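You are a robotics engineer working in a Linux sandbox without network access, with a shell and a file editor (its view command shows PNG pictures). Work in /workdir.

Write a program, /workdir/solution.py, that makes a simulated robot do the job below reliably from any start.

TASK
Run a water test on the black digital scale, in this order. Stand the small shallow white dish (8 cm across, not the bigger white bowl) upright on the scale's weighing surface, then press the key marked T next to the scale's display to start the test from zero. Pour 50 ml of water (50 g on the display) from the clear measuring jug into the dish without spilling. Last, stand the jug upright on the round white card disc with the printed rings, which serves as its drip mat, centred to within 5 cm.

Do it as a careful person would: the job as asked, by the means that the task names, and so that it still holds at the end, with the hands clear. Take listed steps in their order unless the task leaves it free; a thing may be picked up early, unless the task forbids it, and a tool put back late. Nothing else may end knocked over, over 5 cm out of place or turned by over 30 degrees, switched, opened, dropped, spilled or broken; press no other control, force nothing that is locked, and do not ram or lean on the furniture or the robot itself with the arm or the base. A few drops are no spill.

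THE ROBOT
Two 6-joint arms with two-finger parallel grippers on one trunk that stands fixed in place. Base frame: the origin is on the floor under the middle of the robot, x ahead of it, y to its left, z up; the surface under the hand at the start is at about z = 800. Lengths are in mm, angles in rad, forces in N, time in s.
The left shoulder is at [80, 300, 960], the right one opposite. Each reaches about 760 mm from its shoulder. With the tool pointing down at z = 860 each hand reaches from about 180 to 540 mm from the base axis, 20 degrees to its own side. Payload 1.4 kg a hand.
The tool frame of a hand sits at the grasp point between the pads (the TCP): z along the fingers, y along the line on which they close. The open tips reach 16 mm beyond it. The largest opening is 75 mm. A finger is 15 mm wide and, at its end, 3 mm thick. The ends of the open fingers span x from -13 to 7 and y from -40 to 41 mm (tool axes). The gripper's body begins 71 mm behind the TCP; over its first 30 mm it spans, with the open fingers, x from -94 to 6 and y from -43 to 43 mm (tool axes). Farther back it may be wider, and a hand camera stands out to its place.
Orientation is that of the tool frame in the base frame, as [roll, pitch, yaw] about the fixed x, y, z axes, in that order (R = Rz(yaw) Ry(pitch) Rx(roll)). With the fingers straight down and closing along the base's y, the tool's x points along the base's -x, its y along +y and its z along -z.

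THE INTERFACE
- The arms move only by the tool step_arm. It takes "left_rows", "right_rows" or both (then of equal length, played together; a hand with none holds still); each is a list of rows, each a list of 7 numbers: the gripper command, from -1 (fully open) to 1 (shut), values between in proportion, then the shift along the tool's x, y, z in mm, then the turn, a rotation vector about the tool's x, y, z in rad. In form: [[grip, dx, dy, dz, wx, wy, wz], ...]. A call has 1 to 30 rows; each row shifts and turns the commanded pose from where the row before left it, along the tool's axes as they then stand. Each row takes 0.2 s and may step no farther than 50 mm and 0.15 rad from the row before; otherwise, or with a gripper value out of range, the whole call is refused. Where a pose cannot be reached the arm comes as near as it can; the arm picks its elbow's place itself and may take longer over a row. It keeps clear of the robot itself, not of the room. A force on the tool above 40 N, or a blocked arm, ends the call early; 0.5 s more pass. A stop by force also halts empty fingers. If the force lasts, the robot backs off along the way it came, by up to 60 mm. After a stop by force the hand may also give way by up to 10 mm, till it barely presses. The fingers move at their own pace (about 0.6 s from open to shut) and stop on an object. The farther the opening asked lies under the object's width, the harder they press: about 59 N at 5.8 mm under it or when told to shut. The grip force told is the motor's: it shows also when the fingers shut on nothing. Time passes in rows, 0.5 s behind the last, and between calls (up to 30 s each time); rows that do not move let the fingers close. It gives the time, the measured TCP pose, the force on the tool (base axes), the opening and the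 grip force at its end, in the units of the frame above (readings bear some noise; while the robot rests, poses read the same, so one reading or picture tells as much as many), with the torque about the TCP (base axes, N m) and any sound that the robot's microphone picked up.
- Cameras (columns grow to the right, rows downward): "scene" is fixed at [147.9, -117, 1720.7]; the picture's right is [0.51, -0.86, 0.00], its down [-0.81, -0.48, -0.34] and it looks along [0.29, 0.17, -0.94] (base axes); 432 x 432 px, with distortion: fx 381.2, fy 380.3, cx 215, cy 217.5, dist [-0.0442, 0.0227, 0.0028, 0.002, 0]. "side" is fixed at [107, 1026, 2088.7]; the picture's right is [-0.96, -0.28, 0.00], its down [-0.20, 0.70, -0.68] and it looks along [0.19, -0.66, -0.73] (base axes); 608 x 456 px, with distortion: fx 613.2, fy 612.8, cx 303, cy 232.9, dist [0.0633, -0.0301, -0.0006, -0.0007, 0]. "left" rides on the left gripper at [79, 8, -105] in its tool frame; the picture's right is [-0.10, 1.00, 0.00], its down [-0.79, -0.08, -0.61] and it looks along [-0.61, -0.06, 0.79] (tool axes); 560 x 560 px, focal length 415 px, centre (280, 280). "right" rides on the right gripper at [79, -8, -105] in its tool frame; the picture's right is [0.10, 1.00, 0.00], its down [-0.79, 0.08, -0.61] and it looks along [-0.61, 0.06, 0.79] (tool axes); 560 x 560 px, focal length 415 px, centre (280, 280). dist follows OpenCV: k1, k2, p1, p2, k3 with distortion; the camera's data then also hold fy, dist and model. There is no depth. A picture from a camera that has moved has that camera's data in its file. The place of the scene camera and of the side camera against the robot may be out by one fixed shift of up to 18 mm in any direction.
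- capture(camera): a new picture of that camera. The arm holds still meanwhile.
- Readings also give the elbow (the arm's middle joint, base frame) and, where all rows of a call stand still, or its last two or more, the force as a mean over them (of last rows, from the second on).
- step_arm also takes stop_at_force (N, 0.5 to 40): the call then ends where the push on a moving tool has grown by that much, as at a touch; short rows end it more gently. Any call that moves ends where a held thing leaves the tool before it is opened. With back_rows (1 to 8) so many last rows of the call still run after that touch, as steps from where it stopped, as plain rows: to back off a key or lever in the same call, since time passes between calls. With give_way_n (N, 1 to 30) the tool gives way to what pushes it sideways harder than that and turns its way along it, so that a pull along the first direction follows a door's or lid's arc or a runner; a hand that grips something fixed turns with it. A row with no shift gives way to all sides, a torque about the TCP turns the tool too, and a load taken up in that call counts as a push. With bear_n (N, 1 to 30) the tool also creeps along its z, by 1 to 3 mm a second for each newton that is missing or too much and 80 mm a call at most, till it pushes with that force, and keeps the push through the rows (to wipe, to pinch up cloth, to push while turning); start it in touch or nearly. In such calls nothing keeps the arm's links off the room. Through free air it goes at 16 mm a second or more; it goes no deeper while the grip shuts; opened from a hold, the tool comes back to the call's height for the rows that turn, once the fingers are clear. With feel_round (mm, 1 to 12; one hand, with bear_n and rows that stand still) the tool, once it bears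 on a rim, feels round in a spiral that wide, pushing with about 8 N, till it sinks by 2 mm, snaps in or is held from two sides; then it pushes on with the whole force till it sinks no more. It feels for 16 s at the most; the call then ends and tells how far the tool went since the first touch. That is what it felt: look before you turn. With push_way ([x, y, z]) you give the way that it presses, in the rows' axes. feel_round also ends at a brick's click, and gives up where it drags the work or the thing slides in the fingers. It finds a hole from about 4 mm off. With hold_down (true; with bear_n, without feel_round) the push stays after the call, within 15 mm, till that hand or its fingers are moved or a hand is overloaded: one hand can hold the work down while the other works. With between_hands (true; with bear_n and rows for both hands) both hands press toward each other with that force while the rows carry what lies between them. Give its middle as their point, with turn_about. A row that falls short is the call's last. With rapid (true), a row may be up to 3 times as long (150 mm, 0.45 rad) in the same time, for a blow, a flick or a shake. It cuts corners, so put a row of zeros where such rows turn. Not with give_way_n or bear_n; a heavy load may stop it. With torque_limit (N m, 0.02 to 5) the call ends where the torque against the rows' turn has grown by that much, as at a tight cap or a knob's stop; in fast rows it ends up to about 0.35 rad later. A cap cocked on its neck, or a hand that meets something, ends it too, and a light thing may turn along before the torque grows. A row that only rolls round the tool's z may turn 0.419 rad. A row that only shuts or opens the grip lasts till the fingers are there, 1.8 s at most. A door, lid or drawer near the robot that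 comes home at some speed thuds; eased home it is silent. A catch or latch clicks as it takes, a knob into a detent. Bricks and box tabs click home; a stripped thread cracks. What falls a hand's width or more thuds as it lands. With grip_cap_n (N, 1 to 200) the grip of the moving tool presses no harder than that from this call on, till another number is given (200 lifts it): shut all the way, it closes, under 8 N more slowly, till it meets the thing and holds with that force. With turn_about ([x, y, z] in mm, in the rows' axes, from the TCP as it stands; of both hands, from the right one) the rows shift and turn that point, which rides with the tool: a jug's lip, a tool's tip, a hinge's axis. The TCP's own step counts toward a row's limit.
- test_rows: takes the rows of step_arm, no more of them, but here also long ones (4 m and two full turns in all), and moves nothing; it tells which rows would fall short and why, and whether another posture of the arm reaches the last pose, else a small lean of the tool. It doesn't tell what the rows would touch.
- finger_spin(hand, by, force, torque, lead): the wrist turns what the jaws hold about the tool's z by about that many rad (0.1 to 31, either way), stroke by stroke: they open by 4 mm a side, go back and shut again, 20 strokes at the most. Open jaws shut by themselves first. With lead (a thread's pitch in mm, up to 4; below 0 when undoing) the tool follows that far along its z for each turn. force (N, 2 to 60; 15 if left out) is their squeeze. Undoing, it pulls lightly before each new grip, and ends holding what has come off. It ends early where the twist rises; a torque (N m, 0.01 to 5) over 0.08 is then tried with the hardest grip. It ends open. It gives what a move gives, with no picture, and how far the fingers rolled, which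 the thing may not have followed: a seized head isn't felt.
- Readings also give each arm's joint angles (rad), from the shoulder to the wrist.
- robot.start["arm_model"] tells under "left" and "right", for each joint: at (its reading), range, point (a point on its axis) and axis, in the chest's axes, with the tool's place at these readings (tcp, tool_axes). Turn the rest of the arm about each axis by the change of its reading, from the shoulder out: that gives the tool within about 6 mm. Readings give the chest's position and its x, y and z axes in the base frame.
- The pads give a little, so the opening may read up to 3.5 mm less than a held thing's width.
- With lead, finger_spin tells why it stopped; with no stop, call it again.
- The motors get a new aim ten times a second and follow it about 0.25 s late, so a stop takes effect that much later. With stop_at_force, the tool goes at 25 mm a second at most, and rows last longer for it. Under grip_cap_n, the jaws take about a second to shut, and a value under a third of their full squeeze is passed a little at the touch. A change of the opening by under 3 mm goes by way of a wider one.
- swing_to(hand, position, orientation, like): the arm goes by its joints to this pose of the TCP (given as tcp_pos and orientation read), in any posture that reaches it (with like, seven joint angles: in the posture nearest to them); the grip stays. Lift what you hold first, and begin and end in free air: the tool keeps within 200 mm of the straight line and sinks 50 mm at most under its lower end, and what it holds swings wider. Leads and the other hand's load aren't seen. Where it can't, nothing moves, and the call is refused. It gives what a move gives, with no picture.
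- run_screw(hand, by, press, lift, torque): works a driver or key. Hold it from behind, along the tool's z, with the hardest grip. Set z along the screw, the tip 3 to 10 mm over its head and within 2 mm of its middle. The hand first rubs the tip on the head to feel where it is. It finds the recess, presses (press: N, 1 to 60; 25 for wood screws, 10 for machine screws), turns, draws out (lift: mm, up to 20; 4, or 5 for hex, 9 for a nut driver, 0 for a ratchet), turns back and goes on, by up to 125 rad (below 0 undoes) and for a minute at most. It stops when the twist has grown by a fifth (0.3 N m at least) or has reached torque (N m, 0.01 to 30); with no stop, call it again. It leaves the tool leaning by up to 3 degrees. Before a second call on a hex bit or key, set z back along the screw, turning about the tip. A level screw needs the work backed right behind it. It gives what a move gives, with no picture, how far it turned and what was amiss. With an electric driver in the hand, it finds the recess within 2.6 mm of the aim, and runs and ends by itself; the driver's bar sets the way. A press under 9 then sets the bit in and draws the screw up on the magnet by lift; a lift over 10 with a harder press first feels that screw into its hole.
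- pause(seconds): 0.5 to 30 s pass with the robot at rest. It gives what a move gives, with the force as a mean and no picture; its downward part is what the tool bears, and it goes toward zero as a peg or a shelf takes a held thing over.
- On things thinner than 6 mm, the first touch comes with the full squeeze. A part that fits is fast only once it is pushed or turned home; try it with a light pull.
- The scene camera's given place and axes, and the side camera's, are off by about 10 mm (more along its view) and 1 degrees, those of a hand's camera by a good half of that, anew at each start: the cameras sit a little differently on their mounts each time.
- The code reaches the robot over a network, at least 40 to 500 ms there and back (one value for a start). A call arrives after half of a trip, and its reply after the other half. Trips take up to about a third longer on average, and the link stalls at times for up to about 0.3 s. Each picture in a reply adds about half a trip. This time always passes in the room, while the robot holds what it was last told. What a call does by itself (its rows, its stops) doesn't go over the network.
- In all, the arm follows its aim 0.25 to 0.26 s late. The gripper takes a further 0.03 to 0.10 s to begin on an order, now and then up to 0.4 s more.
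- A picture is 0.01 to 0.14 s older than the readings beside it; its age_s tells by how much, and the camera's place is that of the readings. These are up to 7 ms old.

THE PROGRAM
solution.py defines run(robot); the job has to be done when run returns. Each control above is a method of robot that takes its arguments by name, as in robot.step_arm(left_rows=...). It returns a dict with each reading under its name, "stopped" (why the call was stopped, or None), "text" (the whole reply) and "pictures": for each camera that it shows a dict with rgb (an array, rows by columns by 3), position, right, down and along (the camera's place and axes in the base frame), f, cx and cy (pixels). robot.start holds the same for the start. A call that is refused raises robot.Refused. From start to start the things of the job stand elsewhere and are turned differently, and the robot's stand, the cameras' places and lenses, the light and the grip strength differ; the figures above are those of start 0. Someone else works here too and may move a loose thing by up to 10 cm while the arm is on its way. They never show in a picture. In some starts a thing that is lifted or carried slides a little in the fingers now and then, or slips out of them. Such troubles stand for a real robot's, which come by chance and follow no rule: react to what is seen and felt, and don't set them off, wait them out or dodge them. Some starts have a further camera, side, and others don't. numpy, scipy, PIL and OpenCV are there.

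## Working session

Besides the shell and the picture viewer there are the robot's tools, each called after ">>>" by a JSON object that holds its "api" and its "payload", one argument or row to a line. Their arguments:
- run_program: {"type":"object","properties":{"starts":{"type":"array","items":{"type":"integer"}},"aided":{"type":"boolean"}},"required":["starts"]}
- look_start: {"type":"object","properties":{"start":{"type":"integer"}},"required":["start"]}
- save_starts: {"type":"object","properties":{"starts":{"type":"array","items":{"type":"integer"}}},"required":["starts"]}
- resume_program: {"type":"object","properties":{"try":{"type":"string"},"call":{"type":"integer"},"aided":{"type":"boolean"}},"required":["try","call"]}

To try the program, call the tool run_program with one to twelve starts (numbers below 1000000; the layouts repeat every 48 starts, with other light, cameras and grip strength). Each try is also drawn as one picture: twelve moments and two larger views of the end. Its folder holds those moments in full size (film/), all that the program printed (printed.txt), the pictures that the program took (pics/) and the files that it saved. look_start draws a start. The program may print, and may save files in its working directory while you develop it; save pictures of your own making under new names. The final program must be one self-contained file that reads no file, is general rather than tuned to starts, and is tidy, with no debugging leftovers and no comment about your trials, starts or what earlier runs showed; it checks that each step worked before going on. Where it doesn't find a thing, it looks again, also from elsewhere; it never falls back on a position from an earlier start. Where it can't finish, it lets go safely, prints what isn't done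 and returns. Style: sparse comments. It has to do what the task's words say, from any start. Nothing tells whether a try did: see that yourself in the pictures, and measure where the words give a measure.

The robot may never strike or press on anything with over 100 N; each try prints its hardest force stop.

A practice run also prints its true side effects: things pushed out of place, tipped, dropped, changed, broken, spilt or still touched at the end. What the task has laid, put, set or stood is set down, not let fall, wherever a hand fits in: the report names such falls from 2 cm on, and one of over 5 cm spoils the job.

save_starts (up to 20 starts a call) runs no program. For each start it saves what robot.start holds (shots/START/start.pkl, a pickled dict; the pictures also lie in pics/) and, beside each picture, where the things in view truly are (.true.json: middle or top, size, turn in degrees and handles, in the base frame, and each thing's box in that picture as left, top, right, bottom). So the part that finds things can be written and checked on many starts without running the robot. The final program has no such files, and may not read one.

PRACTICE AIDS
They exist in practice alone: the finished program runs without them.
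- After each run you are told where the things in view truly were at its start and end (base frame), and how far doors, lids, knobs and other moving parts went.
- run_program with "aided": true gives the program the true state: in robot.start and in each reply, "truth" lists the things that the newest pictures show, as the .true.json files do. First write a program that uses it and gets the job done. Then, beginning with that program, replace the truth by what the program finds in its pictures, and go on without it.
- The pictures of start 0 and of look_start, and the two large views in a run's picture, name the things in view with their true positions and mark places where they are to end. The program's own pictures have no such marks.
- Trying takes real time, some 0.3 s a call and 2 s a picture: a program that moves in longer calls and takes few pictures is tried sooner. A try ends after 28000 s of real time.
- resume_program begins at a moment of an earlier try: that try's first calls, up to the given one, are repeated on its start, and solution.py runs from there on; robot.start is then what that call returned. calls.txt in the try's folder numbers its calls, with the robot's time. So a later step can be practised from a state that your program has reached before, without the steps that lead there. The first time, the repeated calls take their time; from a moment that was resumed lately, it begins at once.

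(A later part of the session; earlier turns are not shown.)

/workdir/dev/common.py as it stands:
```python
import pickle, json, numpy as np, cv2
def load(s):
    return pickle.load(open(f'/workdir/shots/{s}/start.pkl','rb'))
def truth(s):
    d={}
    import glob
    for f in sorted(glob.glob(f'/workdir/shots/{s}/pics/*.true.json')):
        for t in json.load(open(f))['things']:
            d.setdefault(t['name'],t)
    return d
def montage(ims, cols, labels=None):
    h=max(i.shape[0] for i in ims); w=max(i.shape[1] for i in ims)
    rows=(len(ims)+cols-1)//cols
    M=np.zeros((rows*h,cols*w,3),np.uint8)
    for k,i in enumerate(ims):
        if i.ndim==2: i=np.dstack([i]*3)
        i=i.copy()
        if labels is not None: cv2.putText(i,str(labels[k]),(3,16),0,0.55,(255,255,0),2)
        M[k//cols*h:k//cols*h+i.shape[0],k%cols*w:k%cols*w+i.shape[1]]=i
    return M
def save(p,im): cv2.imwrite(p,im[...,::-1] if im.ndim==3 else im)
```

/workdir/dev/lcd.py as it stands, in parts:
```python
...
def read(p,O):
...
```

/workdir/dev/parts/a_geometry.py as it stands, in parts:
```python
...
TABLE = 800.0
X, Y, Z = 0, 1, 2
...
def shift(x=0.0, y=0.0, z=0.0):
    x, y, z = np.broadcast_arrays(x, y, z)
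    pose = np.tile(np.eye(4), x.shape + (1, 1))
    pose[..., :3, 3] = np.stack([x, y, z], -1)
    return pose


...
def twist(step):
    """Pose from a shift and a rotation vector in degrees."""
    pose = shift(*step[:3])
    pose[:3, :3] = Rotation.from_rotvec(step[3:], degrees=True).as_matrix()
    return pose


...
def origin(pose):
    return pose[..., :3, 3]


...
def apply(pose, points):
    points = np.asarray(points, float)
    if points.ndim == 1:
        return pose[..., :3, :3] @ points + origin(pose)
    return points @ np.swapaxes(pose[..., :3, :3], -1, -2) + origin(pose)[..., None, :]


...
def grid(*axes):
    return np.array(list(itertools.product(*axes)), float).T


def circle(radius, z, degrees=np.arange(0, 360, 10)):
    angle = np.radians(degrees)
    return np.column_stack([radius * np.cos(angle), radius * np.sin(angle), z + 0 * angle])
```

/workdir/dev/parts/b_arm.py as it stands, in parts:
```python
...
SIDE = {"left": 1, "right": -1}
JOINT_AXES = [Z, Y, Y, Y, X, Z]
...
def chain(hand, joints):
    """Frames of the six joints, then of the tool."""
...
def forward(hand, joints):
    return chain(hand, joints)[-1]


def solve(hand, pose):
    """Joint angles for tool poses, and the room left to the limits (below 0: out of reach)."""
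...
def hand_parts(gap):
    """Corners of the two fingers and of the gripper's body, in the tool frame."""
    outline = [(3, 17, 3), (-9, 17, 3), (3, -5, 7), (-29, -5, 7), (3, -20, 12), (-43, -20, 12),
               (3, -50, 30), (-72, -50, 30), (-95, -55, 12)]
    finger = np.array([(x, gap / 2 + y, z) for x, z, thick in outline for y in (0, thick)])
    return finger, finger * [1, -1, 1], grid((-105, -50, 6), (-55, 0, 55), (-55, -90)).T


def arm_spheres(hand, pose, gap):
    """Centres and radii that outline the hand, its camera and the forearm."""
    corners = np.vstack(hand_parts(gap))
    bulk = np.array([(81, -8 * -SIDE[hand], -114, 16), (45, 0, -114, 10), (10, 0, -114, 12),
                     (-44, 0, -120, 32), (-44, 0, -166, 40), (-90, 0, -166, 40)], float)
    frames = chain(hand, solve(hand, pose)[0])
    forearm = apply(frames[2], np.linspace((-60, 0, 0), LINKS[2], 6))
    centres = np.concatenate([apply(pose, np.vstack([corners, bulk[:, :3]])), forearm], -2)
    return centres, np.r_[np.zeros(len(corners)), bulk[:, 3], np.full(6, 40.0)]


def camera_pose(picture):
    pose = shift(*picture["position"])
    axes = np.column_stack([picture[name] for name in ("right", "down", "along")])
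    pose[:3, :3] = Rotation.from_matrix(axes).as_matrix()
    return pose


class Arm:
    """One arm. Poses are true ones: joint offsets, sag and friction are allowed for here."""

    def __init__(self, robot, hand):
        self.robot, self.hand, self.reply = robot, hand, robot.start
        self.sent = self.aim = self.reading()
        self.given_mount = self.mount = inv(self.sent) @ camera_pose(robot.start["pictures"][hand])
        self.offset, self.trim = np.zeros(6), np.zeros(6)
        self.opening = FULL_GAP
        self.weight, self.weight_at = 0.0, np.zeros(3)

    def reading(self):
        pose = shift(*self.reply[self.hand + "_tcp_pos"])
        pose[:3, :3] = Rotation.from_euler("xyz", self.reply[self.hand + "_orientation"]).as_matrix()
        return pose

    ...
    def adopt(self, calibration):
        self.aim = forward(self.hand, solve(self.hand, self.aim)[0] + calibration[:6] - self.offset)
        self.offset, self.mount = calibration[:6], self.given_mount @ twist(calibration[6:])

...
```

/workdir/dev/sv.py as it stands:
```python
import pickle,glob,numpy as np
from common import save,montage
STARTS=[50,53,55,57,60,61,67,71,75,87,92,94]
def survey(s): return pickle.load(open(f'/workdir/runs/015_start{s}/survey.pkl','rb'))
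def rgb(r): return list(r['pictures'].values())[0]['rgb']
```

View /workdir/dev/m.png

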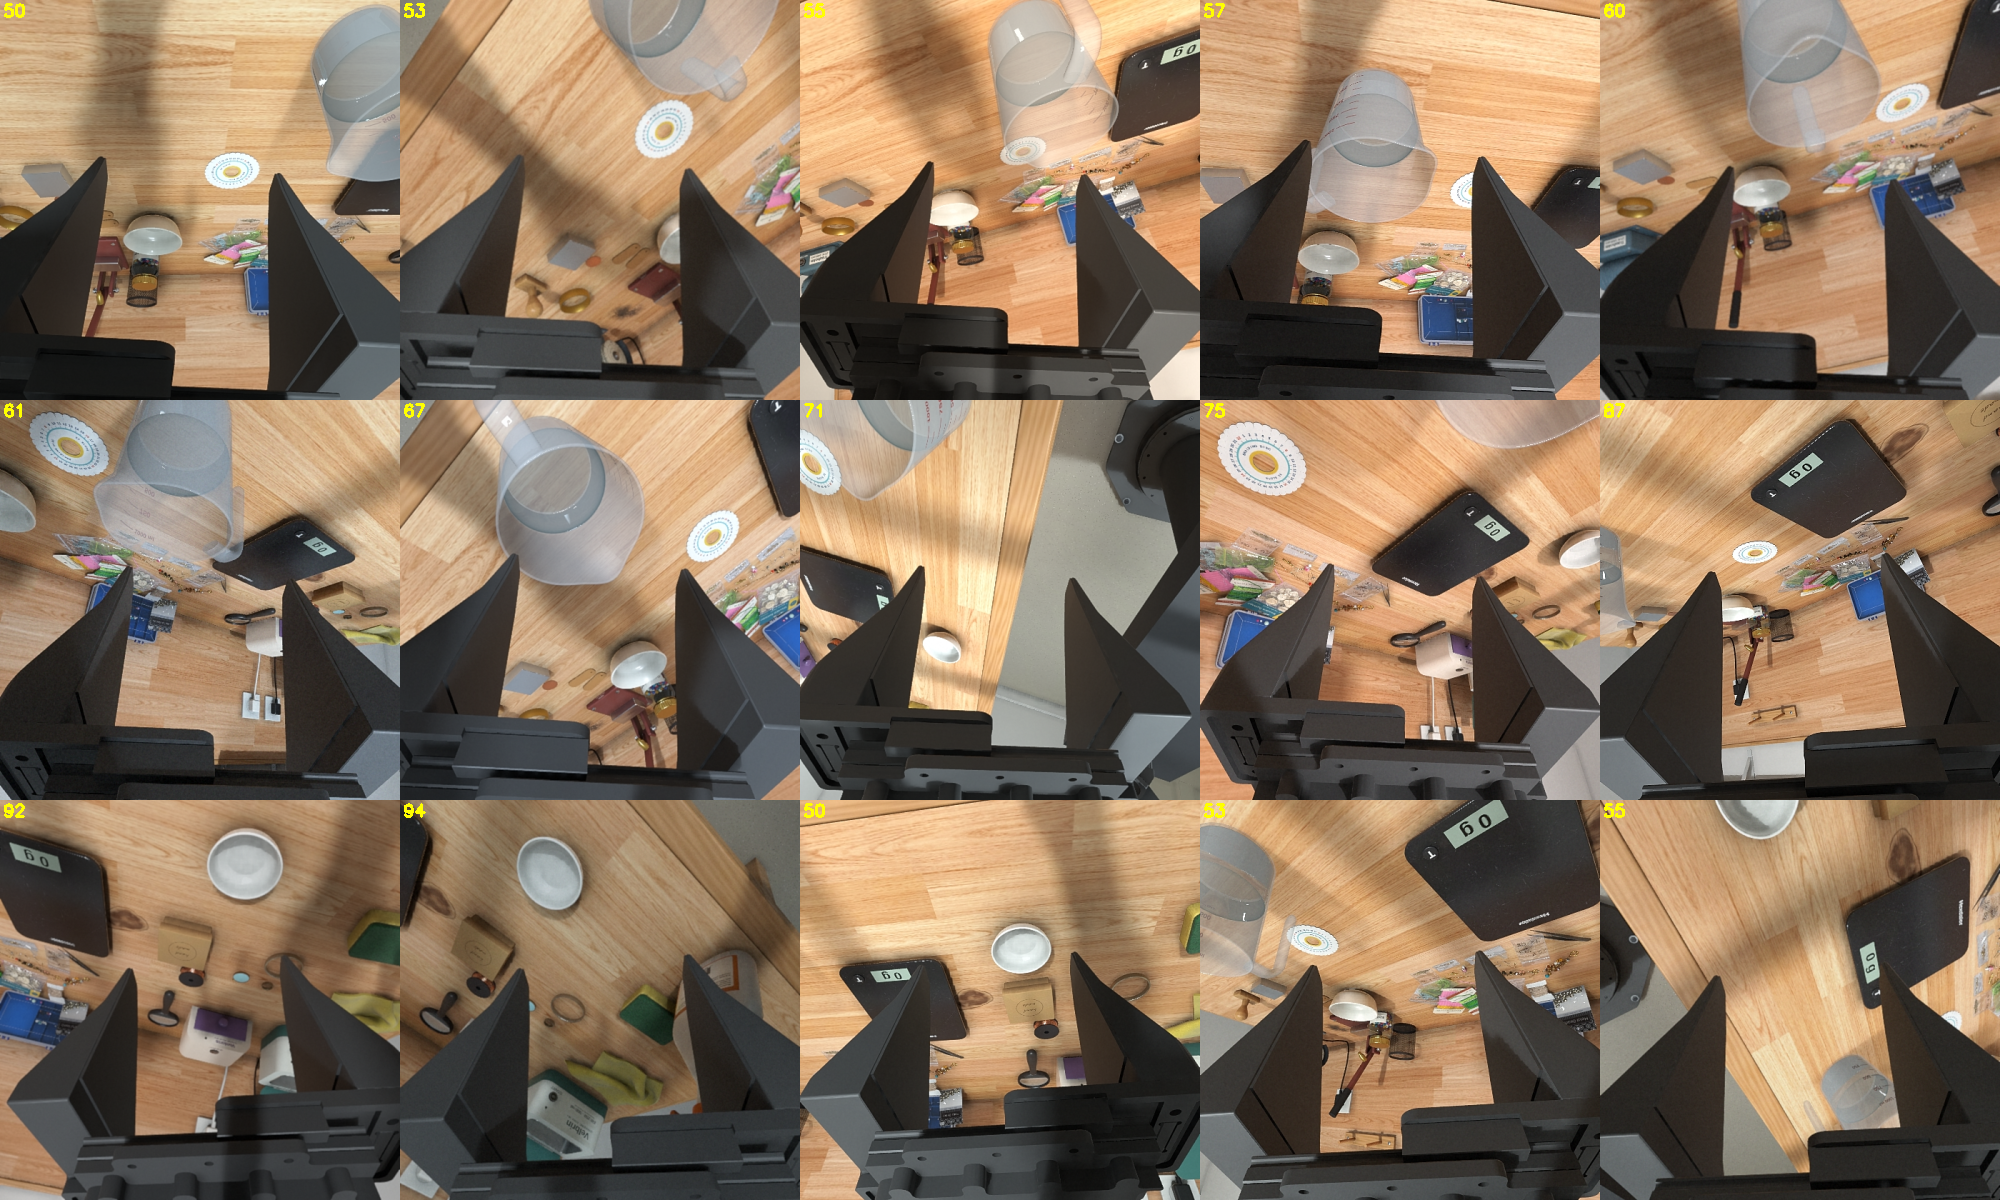

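```bash
cd /workdir/dev/parts; python - <<'E'
s=open('b_arm.py').read()
s=s.replace('''        self.given_mount = self.mount = inv(self.sent) @ camera_pose(robot.start["pictures"][hand])
''','''        self.mount = nominal_mount(hand)
''')
s=s.replace("self.offset, self.mount = calibration[:6], self.given_mount @ twist(calibration[6:])","self.offset, self.mount = calibration[:6], nominal_mount(self.hand) @ twist(calibration[6:])")
a=s.index("def camera_pose");b=s.index("class Arm")
s=s[:a]+'''def camera_pose(position, right, down, along):
    pose = shift(*position)
    pose[:3, :3] = Rotation.from_matrix(np.column_stack([right, down, along])).as_matrix()
    return pose


def nominal_mount(hand):
    s = SIDE[hand]
    return camera_pose((79, 7.8 * s, -105.2), (-0.0985 * s, 0.9951, 0),
                       (-0.7875, -0.078 * s, -0.6115), (-0.6085, -0.0602 * s, 0.7913))


'''+s[b:]
s=s.replace("(81, -8 * -SIDE[hand], -114, 16)","(81, 8 * SIDE[hand], -114, 16)")
open('b_arm.py','w').write(s)
E
cat > c_view.py <<'E'

# ---------------------------------------------------------------- pictures

def sample(image, pixels):
    """Image values at pixel places of any shape; 0 outside."""
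    flat = pixels.reshape(-1, 2).astype(np.float32)
    padded = np.resize(flat, (-(-len(flat) // 512), 512, 2))
    values = cv2.remap(image, padded, None, cv2.INTER_LINEAR)
    return values.reshape(-1, *image.shape[2:])[:len(flat)].reshape(*pixels.shape[:-1], *image.shape[2:])


def sheet(pose, half_x, half_y, step):
    """Points of a flat patch, laid out as a picture with x up and y to the left."""
    xs, ys = (np.arange(half - step / 2, -half, -step) for half in (half_x, half_y))
    return apply(pose, grid(xs, ys, [0]).T).reshape(len(xs), len(ys), 3)


def finger_mask(mount, gap, project, shape):
    """1 where the hand's own fingers do not hide the picture."""
    mask = np.ones(shape, np.uint8)
    for part in hand_parts(gap):
        pixels = project(apply(inv(mount), part))
        cv2.fillConvexPoly(mask, cv2.convexHull(pixels.astype(np.int32)), 0)
    return cv2.erode(mask, np.ones((25, 25), np.uint8), borderValue=1)


class View:
    """A picture with the place of its camera."""

    def __init__(self, picture, arm=None):
        self.rgb, self.arm = np.asarray(picture["rgb"], np.float32), arm
        self.focal = np.array([picture["f"], picture.get("fy", picture["f"])])
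        self.centre = np.array([picture["cx"], picture["cy"]])
        self.distortion = picture.get("dist")
        self.given = camera_pose(*(picture[name] for name in ("position", "right", "down", "along")))
        self.free = np.ones(self.rgb.shape[:2], np.uint8)
        if arm:
            self.joints = solve(arm.hand, self.given @ inv(nominal_mount(arm.hand)))[0]
            self.free = finger_mask(arm.mount, arm.gap, self.lens, self.free.shape)
        self.slopes = {}

    @property
    def camera(self):
        if not self.arm:
            return self.given
        return forward(self.arm.hand, self.joints + self.arm.offset) @ self.arm.mount

    def lens(self, local):
        flat = local[..., :2] / np.maximum(local[..., 2:], 1.0)
        if self.distortion is not None:
            k1, k2, p1, p2, k3 = self.distortion
            x, y = flat[..., :1], flat[..., 1:]
            r = np.minimum(x * x + y * y, 1.0)
            flat = flat * (1 + r * (k1 + r * (k2 + r * k3))) + np.concatenate(
                [2 * p1 * x * y + p2 * (r + 2 * x * x), 2 * p2 * x * y + p1 * (r + 2 * y * y)], -1)
        return np.clip(flat * self.focal + self.centre, -5000, 5000)

    def project(self, points):
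        return self.lens(apply(inv(self.camera), points))

    def colours(self, points):
        """Colours at points in the room, and whether the picture shows them."""
        pixels = self.project(points)
        return sample(self.rgb, pixels), sample(self.free, pixels) > 0

    def slope(self, channel, blur):
        """Gradient of the paleness (blue against red) or of the brightness."""
        if (channel, blur) not in self.slopes:
            logs = np.log(cv2.GaussianBlur(self.rgb, (0, 0), blur) + 12)
            image = logs[..., 2] - logs[..., 0] if channel == "pale" else logs[..., 1]
            self.slopes[channel, blur] = np.dstack(np.gradient(image)[::-1]) * np.float32(2.5 * blur)
        return self.slopes[channel, blur]


def wooden(colours):
    red, green, blue = np.moveaxis(colours, -1, 0)
    return (red > 1.22 * blue) & (red > green) & (green > blue) & (red > 50)


class Calibration:
    """Finds the joint offsets and camera mounts that make the bench's grain agree in all views."""

    AREA = sheet(shift(550, 0, TABLE), 320, 520, 1.0)
    SPREAD = np.tile([1.5, 1.5, 1.5, 2, 2.5, 3.5, 5, 5, 8, 0.4, 0.4, 0.4], 2)

    def __init__(self, arms):
        self.arms, self.values = arms, np.zeros(24)
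        self.views, self.features, self.links = [], [], []

    def add(self, view):
        colours, shown = view.colours(self.AREA)
        near = norm(self.AREA - origin(view.camera), axis=-1) < 620
        mask = cv2.erode((shown & near & wooden(colours)).astype(np.uint8), np.ones((11, 11), np.uint8))
        grain = np.log(colours.mean(-1) + 5)
        grain = np.clip(128 + 900 * (grain - cv2.GaussianBlur(grain, (0, 0), 8)), 0, 255)
        keys, codes = cv2.SIFT_create(contrastThreshold=0.008).detectAndCompute(grain.astype(np.uint8), mask)
        if len(keys) < 30:
            return
        points = sample(self.AREA, np.array([key.pt for key in keys]))
        rays = apply(inv(view.camera), points)
        rays /= rays[:, 2:]
        for index, (other_points, other_rays, other_codes) in enumerate(self.features):
            pairs = np.array([(m.queryIdx, m.trainIdx) for m, second in
                              cv2.BFMatcher().knnMatch(codes, other_codes, k=2)
                              if m.distance < 0.8 * second.distance], int).reshape(-1, 2)
            pairs = pairs[norm(points[pairs[:, 0]] - other_points[pairs[:, 1]], axis=1) < 110]
            if len(pairs) < 14:
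                continue
            agree = cv2.findHomography(points[pairs[:, 0], :2], other_points[pairs[:, 1], :2], cv2.RANSAC, 1.2)[1]
            pairs = pairs[np.flatnonzero(agree)]
            if len(pairs) >= 14:
                pairs = pairs[np.linspace(0, len(pairs) - 1, min(len(pairs), 30)).astype(int)]
                self.links += [(len(self.views), index, *rays[a], *other_rays[b]) for a, b in pairs]
        self.views.append(view)
        self.features.append((points, rays, codes))

    def fit(self):
        """Updates the arms; returns the typical disagreement that is left, in pixels."""
        links = np.array(self.links)
        ends = [(links[:, 0].astype(int), links[:, 2:5]), (links[:, 1].astype(int), links[:, 5:8])]
        joints = np.array([view.joints for view in self.views])
        is_left = np.array([view.arm.hand == "left" for view in self.views])[:, None, None]

        def misses(values):
            cameras = np.where(is_left, *(
                forward(hand, joints + part[:6]) @ nominal_mount(hand) @ twist(part[6:])
                for hand, part in zip(SIDE, values.reshape(2, 12))))
            result = []
            for (a, ray), (b, other_ray) in (ends, ends[::-1]):
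                way = np.einsum("nij,nj->ni", cameras[a, :3, :3], ray)
                point = origin(cameras[a]) + way * ((TABLE - cameras[a, 2, 3]) / way[:, 2])[:, None]
                local = np.einsum("nji,nj->ni", cameras[b, :3, :3], point - origin(cameras[b]))
                result.append((local[:, :2] / local[:, 2:] - other_ray[:, :2]) * self.views[0].focal)
            return np.vstack(result)

        for reach in (30, 10, 3, 1.5, 1.5):
            weight = 0.25 / np.hypot(1, norm(misses(self.values), axis=1, keepdims=True) / reach)
            self.values = least_squares(lambda v: np.r_[(misses(v) * weight).ravel(), v / self.SPREAD],
                                        self.values, x_scale=self.SPREAD, max_nfev=4).x
        for hand, part in zip(SIDE, self.values.reshape(2, 12)):
            self.arms[hand].adopt(part)
        return np.median(norm(misses(self.values), axis=1))

E
cd ..; cat > build.sh <<'E'
cd /workdir/dev/parts; cat [a-y]_*.py > ../sol.py
E
sh build.sh; cat >> sv.py <<'E'
import sol
class Rb: pass
def views(s,cal=None):
    st,out=survey(s);rb=Rb();rb.start=st;arms={h:sol.Arm(rb,h) for h in sol.SIDE}
    V=[]
    for r in out[1:]:
        h=list(r['pictures'])[0];V.append(sol.View(r['pictures'][h],arms[h]))
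    if cal is not None:
        for h,p in zip(sol.SIDE,cal.reshape(2,12)): arms[h].adopt(p)
    T={}
    for r in [st]+out:
        for t in r.get('truth') or []: T.setdefault(t['name'],t)
    return arms,sol.View(out[0]['pictures']['scene']),V,T,out
E
cat > cal1.py <<'E'
from sv import *
from sol import *
import sys
np.set_printoptions(suppress=True,precision=1,linewidth=200)
C={}
for s in STARTS:
    arms,sc,V,T,out=views(s);t=time.time();c=Calibration(arms)
    for v in V: c.add(v)
    t1=time.time();e=c.fit();C[s]=c.values
    L=np.array(c.links)[:,:2].astype(int)
    print(s,round(e,2),len(L),np.bincount(L.ravel()).min(),round(t1-t),round(time.time()-t1),c.values[:12],c.values[12:])
pickle.dump(C,open('cals.pkl','wb'))
for v,r in zip(V[:7],out[1:]):
    a=v.arm;a.reply=r['reply'];print(np.round(solve(a.hand,a.reading())[0]-v.joints,2).tolist(),(v.joints-solve(a.hand,r['aim'])[0]))
E
python cal1.py
```

```text
50 1.02 2033 106 6 1 [  3.3   0.5   0.9   0.6   2.    1.9  -0.5   7.3 -17.   -0.4   0.4   0.4] [ 1.7 -0.   1.6 -5.8 -2.   3.5  5.1  3.   3.2 -0.2  0.1  0. ]
53 0.88 1669 80 7 1 [-1.9  0.1  0.8 -2.  -1.6 -2.1  1.4  7.  -5.  -0.2  0.2  0.1] [-1.3 -0.1  2.5  0.7  0.5 -0.8 -1.2  6.3 -0.9  0.1 -0.  -0. ]
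55 0.93 2163 104 7 1 [ 0.5  0.3  1.   0.9 -0.5  1.4 -0.1  4.2 -2.9  0.2  0.1  0.1] [  0.3   0.2   1.9  -2.1  -1.2   1.8  -3.6   4.  -14.9  -0.1   0.    0.1]
57 1.14 1669 103 6 1 [-0.7 -0.6  2.5 -1.9 -1.1 -0.  -3.3  5.7 -5.5 -0.2 -0.6 -0.4] [-1.3  0.5  1.3  0.4 -3.2 -3.1  3.  14.   4.  -0.3  0.  -0.1]
60 0.95 1904 154 6 1 [ 1.2  0.1  1.4  0.7 -2.1 -0.5  1.6 -0.2  1.6  0.3  0.2  0.1] [ 1.3  0.1  0.9 -3.5 -1.5  1.5 -4.6 -0.  -5.8 -0.4 -0.   0.1]
61 1.22 1980 165 6 1 [-0.7 -0.4  2.4 -0.3 -0.1  2.4  2.5 -4.2 -2.2  0.2 -0.2 -0.2] [-1.2  1.3  0.4  3.2 -1.7  0.4 -5.6  2.  -4.5  0.1  0.3  0.3]
67 1.04 1707 105 7 1 [-0.6 -0.1  1.  -1.9  1.2  0.8 -1.4  2.5 -6.6  0.1  0.1  0.1] [-0.9  0.4  1.1  0.7  1.1 -3.4  0.8  4.2  0.1 -0.1 -0.3 -0.3]
71 0.95 2450 292 6 1 [ 0.   0.4  0.6  0.8 -1.  -3.3  3.   9.4 -4.1  0.4 -0.3 -0.3] [ -0.   -0.2   2.2  -1.5  -0.7  -2.3  -0.    2.1 -16.8  -0.3   0.6   0.4]
75 1.12 1941 120 6 1 [ -1.2  -0.4   2.1  -2.    0.2  -4.8  -1.6   5.5 -12.4  -0.4  -0.1  -0.1] [  0.1   0.4   2.1   1.1   3.8  -0.7  -3.2   3.4 -22.2   0.    0.2   0.2]
87 0.93 2363 261 6 1 [ 1.2  0.4  0.3 -1.2  0.5  2.7 -0.6  4.9  3.4 -0.   0.2  0.2] [ 0.7  0.8  0.4 -3.5 -0.  -1.   2.5  3.2  3.5  0.3 -0.1 -0.2]
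92 0.87 2137 171 7 1 [  1.6   0.4   1.6   2.4   1.9   0.6  -2.7   7.9 -14.2   0.3  -0.3  -0.1] [ 1.6  0.3  1.6 -0.4  1.3 -0.3 -4.3 -2.4 -3.1  0.2 -0.1  0. ]
94 0.9 1794 112 7 1 [-1.   0.6 -0.2  1.6 -2.1  3.3 -0.9  5.6 -1.8  0.3 -0.3 -0.2] [-0.3 -0.3  2.   0.8  0.2 -0.6 -1.  -0.3  3.1  0.  -0.1 -0. ]
[0.08, -0.05, -0.19, 0.28, 0.08, 0.01] [-0.1 -0.5  1.1 -0.7 -0.3 -0.1]
[0.1, 0.02, -0.27, 0.35, 0.08, 0.05] [-0.1  0.5  0.1 -0.2 -0.2  0.2]
[0.11, -0.09, -0.2, 0.31, 0.06, 0.08] [-0.  -0.5  0.4 -0.3 -0.  -0.6]
[0.04, -0.06, -0.21, 0.32, 0.06, 0.06] [-0.  -0.2  0.7 -0.3 -0.3 -0.3]
[0.02, -0.12, -0.12, 0.24, -0.02, -0.01] [ 0.1 -0.5  0.7 -0.6 -0.1  0.4]
[-0.08, -0.04, -0.23, 0.3, -0.09, -0.1] [ 0.2  0.7 -0.1 -0.2  0.5 -0.4]
[-0.12, -0.01, -0.3, 0.32, -0.06, -0.1] [ 0.   0.5  0.  -1.  -0.4 -0. ]
```

```bash
cd /workdir/dev; cat > cal2.py <<'E'
from sv import *
from sol import *
import os
np.set_printoptions(suppress=True,precision=2,linewidth=220)
if not os.path.exists('links.pkl'):
    LK={}
    for s in STARTS:
        arms,sc,V,T,out=views(s);c=Calibration(arms)
        for v in V: c.add(v)
        LK[s]=(np.array(c.links),np.array([v.joints for v in c.views]),np.array([v.arm.hand=='left' for v in c.views]))
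    pickle.dump(LK,open('links.pkl','wb'))
LK=pickle.load(open('links.pkl','rb'));C=pickle.load(open('cals.pkl','rb'))
def grav(hand,q):
    F=chain(hand,q);tq=np.zeros(q.shape)
    for l,c,m in[(1,(0,0,130),1.3),(2,(-40,0,130),0.9),(3,(0,0,50),0.4),(4,(-20,0,0),0.35),(5,(10,0,80),0.7)]:
        P=apply(F[l],c)
        for j in range(l+1): tq[...,j]+=(np.cross((P-origin(F[j]))/1000,[0,0,-9.81*m])*F[j][...,:3,JOINT_AXES[j]]).sum(-1)
    return tq
def miss(links,cameras,f=1,dz=0):
    ends=[(links[:,0].astype(int),links[:,2:5]*[f,f,1]),(links[:,1].astype(int),links[:,5:8]*[f,f,1])];result=[]
    for (a, ray), (b, other_ray) in (ends, ends[::-1]):
        way = np.einsum("nij,nj->ni", cameras[a, :3, :3], ray)
        point = origin(cameras[a]) + way * ((TABLE+dz - cameras[a, 2, 3]) / way[:, 2])[:, None]
        local = np.einsum("nji,nj->ni", cameras[b, :3, :3], point - origin(cameras[b]))
        result.append((local[:, :2] / local[:, 2:] - other_ray[:, :2]) * 415)
    return np.vstack(result)
def fit(fn,x,sp):
    for reach in(3,1,1):
        w=.25/np.hypot(1,norm(fn(x),axis=1,keepdims=True)/reach)
        x=least_squares(lambda v:np.r_[(fn(v)*w).ravel(),v/sp],x,x_scale=sp,max_nfev=4).x
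    return x,np.median(norm(fn(x),axis=1))
if __name__=='__main__':
  for s in STARTS[:6]:
    links,q,isl=LK[s];g=grav('left',q)
    if s==50: print(g[:7])
    def cams(v,dq=0):
        return np.where(isl[:,None,None],*(forward(h,q+p[:6]+dq)@nominal_mount(h)@twist(p[6:]) for h,p in zip(SIDE,v[:24].reshape(2,12))))
    S=Calibration.SPREAD;x0=C[s];two=lambda v:np.where(isl[:,None],v[:6],v[6:12])
    out=[]
    x,e=fit(lambda v:miss(links,cams(v)@np.array([twist(d) for d in v[24:].reshape(-1,6)])),np.r_[x0,np.zeros(6*len(q))],np.r_[S,np.tile([2,2,2,.4,.4,.4],len(q))]);print(s,'free',round(e,2),x[24:].reshape(-1,6).std(0))
    x,e=fit(lambda v:miss(links,cams(v),1+v[24]/100,v[25]),np.r_[x0,0,0],np.r_[S,2,10]);print('  f,dz',round(e,2),x[24:])
    x,e=fit(lambda v:miss(links,cams(v,two(v[24:])*g)),np.r_[x0,np.zeros(12)],np.r_[S,np.ones(12)]);print('  grav',round(e,2),x[24:])
    x,e=fit(lambda v:miss(links,cams(v,two(v[24:])*np.tanh(g/.05))),np.r_[x0,np.zeros(12)],np.r_[S,np.ones(12)]);print('  sign',round(e,2),x[24:])
    x,e=fit(lambda v:miss(links,cams(v,two(v[24:])*q/57)),np.r_[x0,np.zeros(12)],np.r_[S,np.ones(12)]);print('  gain',round(e,2),x[24:])
E
python cal2.py
```

```text
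[[ 0.    4.03  4.83  0.32 -0.    0.  ]
 [ 0.    4.18  4.96  0.42 -0.16  0.02]
 [ 0.    4.73  5.29  0.69 -0.04  0.01]
 [ 0.    6.88  5.45  0.83 -0.05 -0.01]
 [ 0.    6.76  5.19  0.59 -0.13  0.01]
 [ 0.    6.76  5.33  0.62  0.19 -0.03]
 [ 0.    4.72  5.07  0.49  0.08 -0.02]]
50 free 0.3 [0.38 0.28 0.41 0.11 0.13 0.12]
  f,dz 0.99 [-0.5  -1.15]
  grav 0.7 [ 0.    0.13  0.49 -0.54  0.75  0.15 -0.    0.12  0.22 -0.26  0.97  0.93]
  sign 0.98 [ 0.    0.23  0.23  0.11 -0.06 -0.23  0.    0.02  0.44 -1.14  0.02  0.23]
  gain 0.65 [ 0.1   1.5   0.33 -0.59 -0.78 -0.05  0.24  1.06 -0.25 -0.42 -0.74 -0.25]
53 free 0.41 [0.25 0.27 0.4  0.1  0.09 0.11]
  f,dz 0.85 [-0.18  2.89]
  grav 0.81 [-0.    0.06  0.08  0.15  0.73  0.02 -0.    0.09  0.09 -0.44  0.61  0.6 ]
  sign 0.82 [-0.    0.02  0.22 -0.4   0.   -0.12 -0.   -0.13  0.77  0.16  0.13  0.09]
  gain 0.71 [ 0.37  0.48 -0.12 -0.74 -0.75 -0.07 -0.12  0.58 -0.19  0.3  -0.41 -0.14]
55 free 0.36 [0.21 0.28 0.4  0.1  0.1  0.12]
  f,dz 0.9 [-0.24 -3.45]
  grav 0.71 [-0.    0.12  0.25 -0.37  0.35  0.45  0.    0.1   0.42 -0.29  1.1   0.62]
  sign 0.87 [ 0.    0.16  0.3   0.18 -0.04  0.04 -0.    0.15  0.55 -0.42 -0.05  0.38]
  gain 0.66 [ 0.05  1.08 -0.05 -0.26 -0.46 -0.13  0.4   1.33  0.22 -0.53 -0.64 -0.29]
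57 free 0.39 [0.31 0.38 0.48 0.13 0.15 0.11]
  f,dz 1.09 [-0.86  1.12]
  grav 0.87 [ 0.    0.09  0.57 -0.51  0.83  0.19 -0.    0.17  0.09  0.1   1.38  0.27]
  sign 1.14 [-0.   -0.13  0.7  -0.35 -0.05  0.2   0.    0.08  0.47  0.06  0.06 -0.04]
  gain 0.83 [ 0.34  1.46  0.46 -0.59 -0.68 -0.07  0.14  0.99 -0.36 -0.63 -1.04 -0.1 ]
60 free 0.38 [0.28 0.35 0.26 0.1  0.09 0.11]
  f,dz 0.92 [-0.21 -0.55]
  grav 0.8 [ 0.    0.09  0.17 -0.13  0.36  0.66  0.    0.11  0.07 -0.08  0.67  0.33]
  sign 0.91 [-0.    0.12  0.36  0.16 -0.05  0.33 -0.    0.03  0.33 -0.72  0.    0.07]
  gain 0.75 [ 0.41  0.95  0.01 -0.23 -0.24 -0.26  0.47  1.01 -0.28 -0.34 -0.58 -0.21]
61 free 0.4 [0.22 0.31 0.36 0.12 0.11 0.15]
  f,dz 1.17 [-0.88 -1.52]
  grav 0.99 [-0.    0.1   0.07 -0.03  0.22  0.65 -0.    0.19 -0.09  0.27  1.19  0.02]
  sign 1.16 [-0.    0.01  0.66 -0.05 -0.09  0.34  0.    0.28  0.21  0.64  0.09 -0.46]
  gain 0.94 [ 0.06  0.72 -0.32 -0.17 -0.11 -0.22 -0.11  0.62 -0.74 -0.25 -0.59  0.1 ]
```

```bash
cd /workdir/dev; cat > tips.py <<'E'
from sv import *
from sol import *
import sys
C=pickle.load(open(sys.argv[1],'rb'));ims=[]
for s in STARTS[:8]:
    arms,sc,V,T,out=views(s,C[s][:24])
    for h,vs in(('left',V[:7]),('right',V[7:])):
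        im=np.percentile([v.rgb for v in vs],80,axis=0)[180:330,110:450];im=cv2.resize(im,None,fx=1.4,fy=1.4).astype(np.uint8).copy()
        for part in hand_parts(75)[:2]:
            for p in vs[0].lens(apply(inv(arms[h].mount),part)): cv2.circle(im,tuple(((p-[110,180]+.5)*1.4).astype(int)),2,(0,255,0),-1)
        ims.append(im)
save('m.png',montage(ims,4))
E
python tips.py cals.pkl
```

```text
(no output)
```

View /workdir/dev/m.png

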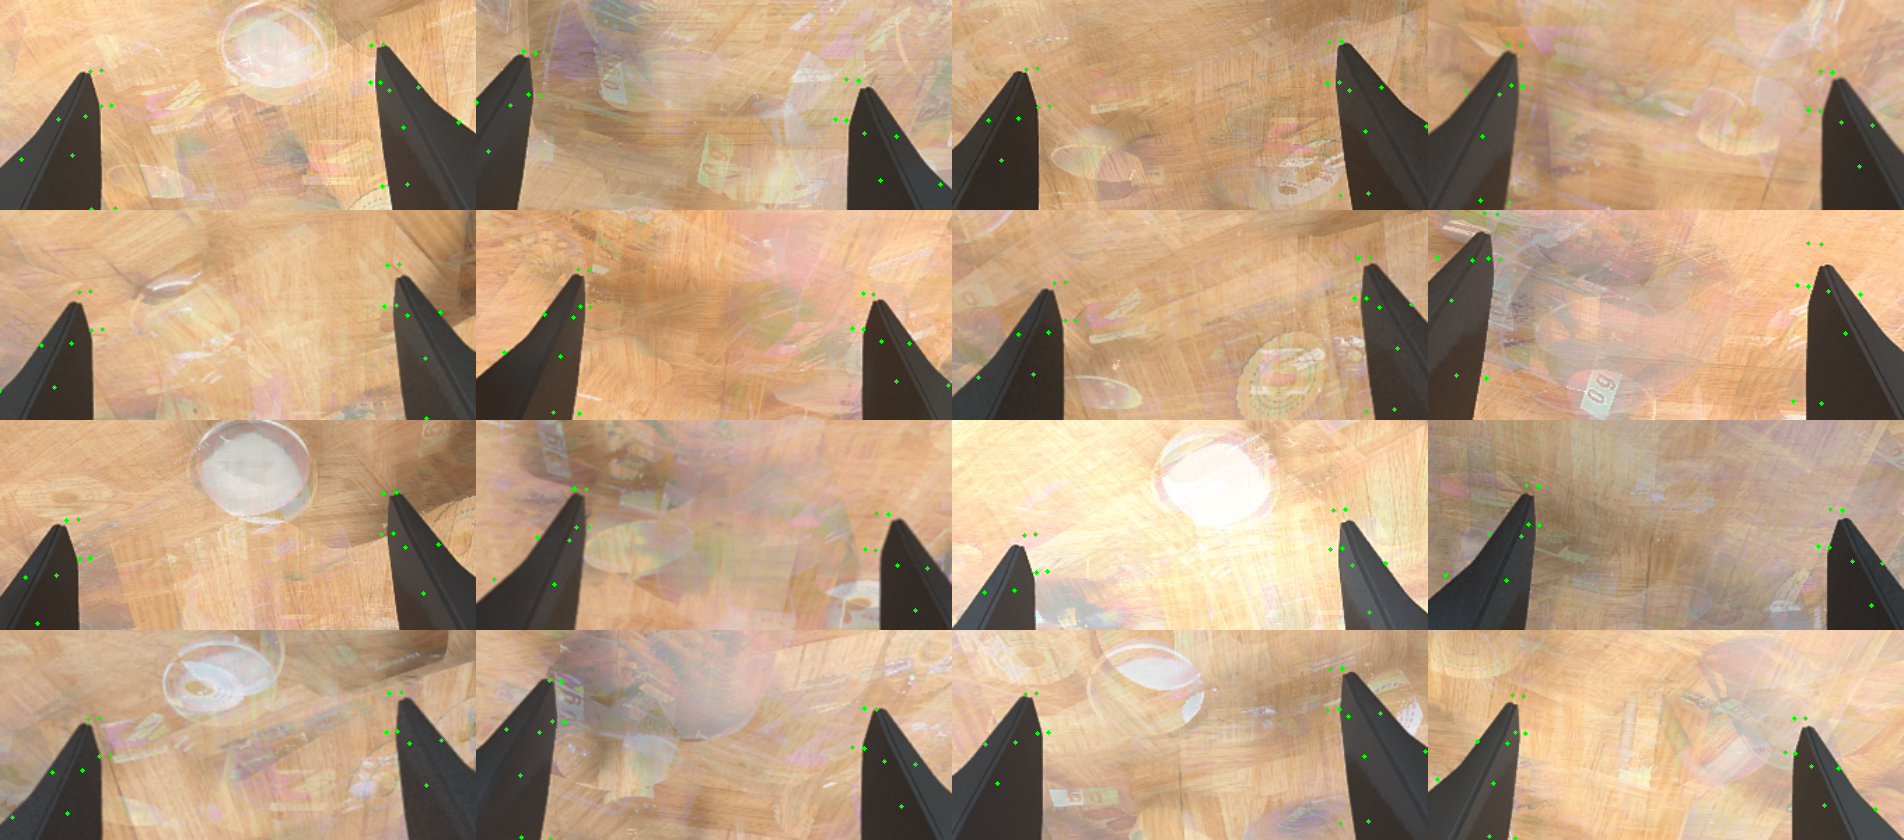

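```bash
cd /workdir/dev; cat > cal3.py <<'E'
from cal2 import *
def fingertips(vs):
    im=np.percentile([v.rgb.mean(-1) for v in vs],75,axis=0)
    dark=(im<0.55*np.median(im[:180])).astype(np.uint8)
    lab=cv2.connectedComponents(cv2.morphologyEx(dark,cv2.MORPH_OPEN,np.ones((3,3),np.uint8))[:330])[1];out=[]
    for part in hand_parts(75)[:2]:
        u,v=vs[0].lens(apply(inv(nominal_mount(vs[0].arm.hand)),[3,part[0,1]*1.15,-10])).astype(int)
        win=lab[v-15:v+15,u-25:u+25];k=np.bincount(win[win>0]).argmax()
        r,c=np.nonzero(lab==k);top=r<r.min()+6
        out.append([c[top].mean(),r.min()])
    return np.array(out)
if not os.path.exists('tips.pkl'):
    TP={}
    for s in STARTS:
        arms,sc,V,T,out=views(s);TP[s]=np.array([fingertips(V[:7]),fingertips(V[7:])])
    pickle.dump(TP,open('tips.pkl','wb'))
TP=pickle.load(open('tips.pkl','rb'))
def resid(s,v,sh,show=False):
    links,q,isl=LK[s];links=links[::3];g=G[s]
    dq=g*np.r_[0,sh[:5]]+q/57*sh[8:14]+np.tanh(g/.05)*np.r_[0,0,0,0,sh[14:16]]
    cams=np.where(isl[:,None,None],*(forward(h,q+p[:6]+dq)@nominal_mount(h)@twist(p[6:]) for h,p in zip(SIDE,v.reshape(2,12))))
    m=miss(links,cams);tp=[]
    for h,p,t in zip(SIDE,v.reshape(2,12),TP[s]):
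        l=apply(inv(nominal_mount(h)@twist(p[6:])),[[sh[5],sh[6],sh[7]],[sh[5],-sh[6],sh[7]]]);tp.append(l[:,:2]/l[:,2:]*415.2+280-t)
    if show: return np.median(norm(m,axis=1)),np.array(tp).ravel()
    m=m/(1+(norm(m,axis=1,keepdims=True)/1.5)**2)**.25
    return np.r_[m.ravel()*.3,np.array(tp).ravel()/1.,v/Calibration.SPREAD]
G={s:grav('left',LK[s][1]) for s in STARTS}
def solveall(free):
    sh=np.r_[0,0,0,0,0,3,39.5,16,np.zeros(8)];sh0=sh.copy();X={s:C[s].copy() for s in STARTS};psp=np.r_[[1]*5,3,1,1,[1]*8]
    for it in range(6):
        H=np.diag(1/psp[free]**2);b=-(sh-sh0)[free]/psp[free]**2;keep={}
        for s in STARTS:
            r=resid(s,X[s],sh);A=np.array([(resid(s,X[s]+1e-4*e,sh)-r)/1e-4 for e in np.eye(24)]).T;B=np.array([(resid(s,X[s],sh+1e-4*e)-r)/1e-4 for e in np.eye(len(sh))[free]]).T
            Ai=inv(A.T@A)@A.T;H+=B.T@B-B.T@A@Ai@B;b-=B.T@r-B.T@A@Ai@r;keep[s]=(Ai@r,Ai@B)
        d=np.linalg.solve(H,b);sh[free]+=d
        for s in STARTS: X[s]-=keep[s][0]+keep[s][1]@d
    R=[resid(s,X[s],sh,True) for s in STARTS];A=np.array([X[s] for s in STARTS]).reshape(-1,12)
    print('shared',sh,'sd',np.sqrt(np.diag(inv(H))),'\n  res',np.mean([r[0] for r in R]).round(2),'tips',np.array([r[1] for r in R]).std().round(2),'\n  mean',A.mean(0),'\n  std',A.std(0))
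    return X,sh
if __name__=='__main__':
    solveall([5,6,7]);X,sh=solveall(list(range(8)));solveall(list(range(16)))
E
python cal3.py
```

```text
shared [ 0.    0.    0.    0.    0.    3.32 40.9  14.27  0.    0.    0.    0.    0.    0.    0.    0.  ] sd [0.51 0.27 0.82] 
  res 1.03 tips 0.47 
  mean [ 0.1   0.24  1.16 -0.37 -0.24 -0.08 -0.7   3.62 -4.94 -0.03  0.02 -0.01] 
  std [1.26 0.35 0.6  1.91 1.57 2.16 2.86 3.68 7.19 0.32 0.32 0.27]
shared [ 0.11  0.3  -0.32  0.84  3.07  2.45 40.5  16.49  0.    0.    0.    0.    0.    0.    0.    0.  ] sd [0.01 0.05 0.07 0.12 0.54 0.53 0.29 0.83] 
  res 0.87 tips 0.47 
  mean [ 0.12 -1.69  0.71 -0.26 -0.22 -0.06 -0.71  3.34 -1.19  0.19  0.03 -0.01] 
  std [1.26 0.34 0.56 1.87 1.57 2.17 2.79 3.62 7.21 0.32 0.28 0.28]
shared [-0.25  0.5   0.57 -5.64  0.22  1.93 40.16 17.69  0.15  2.92 -0.18  0.84 -2.99 -0.14  0.17 -0.03] sd [0.04 0.08 0.13 0.39 1.   0.54 0.3  0.85 0.07 0.42 0.15 0.14 0.18 0.06 0.03 0.11] 
  res 0.64 tips 0.51 
  mean [ 0.14 -0.51 -0.06 -1.26 -0.2  -0.05 -0.7   2.54  1.25  0.05  0.04 -0.01] 
  std [1.28 0.32 0.52 1.85 1.56 2.17 2.86 3.58 7.22 0.32 0.29 0.29]
```

```bash
cd /workdir/dev; cat > cal4.py <<'E'
import cal3
from cal3 import *
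E={};DIR={}
for s in STARTS:
    st,out=survey(s);a=np.array([solve(list(r['pictures'])[0],r['aim'])[0] for r in out[1:]]);E[s]=a-LK[s][1]
    prev=np.vstack([PARK,a[:6],PARK,a[7:13]]);DIR[s]=np.tanh((a-prev)/2)
from numpy import cos,sin,radians
def make(fn,n):
    def resid(s,v,sh,show=False):
        links,q,isl=LK[s];links=links[::3];g=G[s]
        dq=g*np.r_[0,sh[:5]]+fn(s,q,g,sh[8:])
        cams=np.where(isl[:,None,None],*(forward(h,q+p[:6]+dq)@nominal_mount(h)@twist(p[6:]) for h,p in zip(SIDE,v.reshape(2,12))))
        m=miss(links,cams);tp=[]
        for h,p,t in zip(SIDE,v.reshape(2,12),TP[s]):
            l=apply(inv(nominal_mount(h)@twist(p[6:])),[[sh[5],sh[6],sh[7]],[sh[5],-sh[6],sh[7]]]);tp.append(l[:,:2]/l[:,2:]*415.2+280-t)
        if show: return np.median(norm(m,axis=1)),np.array(tp).ravel()
        m=m/(1+(norm(m,axis=1,keepdims=True)/1.5)**2)**.25
        return np.r_[m.ravel()*.3,np.array(tp).ravel()/1.,v/Calibration.SPREAD]
    cal3.resid=resid;return solveall(list(range(8+n)))
PARK=np.array([0,-45,108,78,0,0.])
if __name__=='__main__':
    make(lambda s,q,g,x:E[s]*x[:6],6)
    make(lambda s,q,g,x:DIR[s]*x[:6],6)
E
sed -i 's/^E={};DIR={}/E={};DIR={};PARK=np.array([0,-45,108,78,0,0.])/' cal4.py; python cal4.py
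```

```text
shared [ 0.09  0.16  0.02  1.13 -0.07  3.76 40.23 16.07 -0.22 -0.1   0.01 -0.01 -0.04 -0.31  0.    0.  ] sd [0.01 0.05 0.08 0.14 0.56 0.54 0.29 0.84 0.02 0.02 0.01 0.01 0.02 0.03] 
  res 0.71 tips 0.49 
  mean [ 0.12 -1.19  0.75 -0.27 -0.23 -0.07 -0.69  2.6  -1.32  0.24  0.03 -0.01] 
  std [1.25 0.32 0.6  1.79 1.53 2.15 2.79 3.56 7.24 0.34 0.3  0.28]
shared [ 0.06  0.29  0.05  0.68  0.11  4.04 40.01 16.05 -0.15 -0.11 -0.03  0.02 -0.06 -0.01  0.    0.  ] sd [0.01 0.06 0.09 0.17 0.57 0.57 0.29 0.85 0.01 0.02 0.02 0.01 0.01 0.01] 
  res 0.56 tips 0.5 
  mean [ 0.14 -1.12 -0.41  0.16 -0.2  -0.06 -0.71  2.09 -0.73  0.16  0.04 -0.01] 
  std [1.3  0.27 0.54 1.82 1.59 2.16 2.84 3.58 7.22 0.32 0.33 0.29]
```

```bash
cd /workdir/dev; cat > cal5.py <<'E'
from cal4 import *
for j in range(6):
    o=[];res=[]
    for s in STARTS:
        for sl in(slice(0,7),slice(7,14)):
            d=DIR[s][sl,j];k=np.abs(d)>.7;A=np.c_[d,np.ones(7)][k];x=np.linalg.lstsq(A,E[s][sl,j][k],rcond=None)[0];o.append(x);res+=list(E[s][sl,j][k]-A@x)
    o=np.array(o);print(j,'fric',o[:,0].mean().round(2),o[:,0].std().round(2),'bias',o[:,1].mean().round(2),o[:,1].std().round(2),'res',np.std(res).round(2))
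E
python cal5.py
```

```text
0 fric 0.17 0.13 bias 0.01 0.2 res 0.13
1 fric 0.46 0.13 bias 0.01 0.21 res 0.13
2 fric 0.53 0.12 bias -0.07 0.45 res 0.2
3 fric 0.34 0.08 bias 0.02 0.37 res 0.2
4 fric 0.33 0.06 bias 0.01 0.09 res 0.15
5 fric 0.32 0.06 bias 0.0 0.16 res 0.18
```

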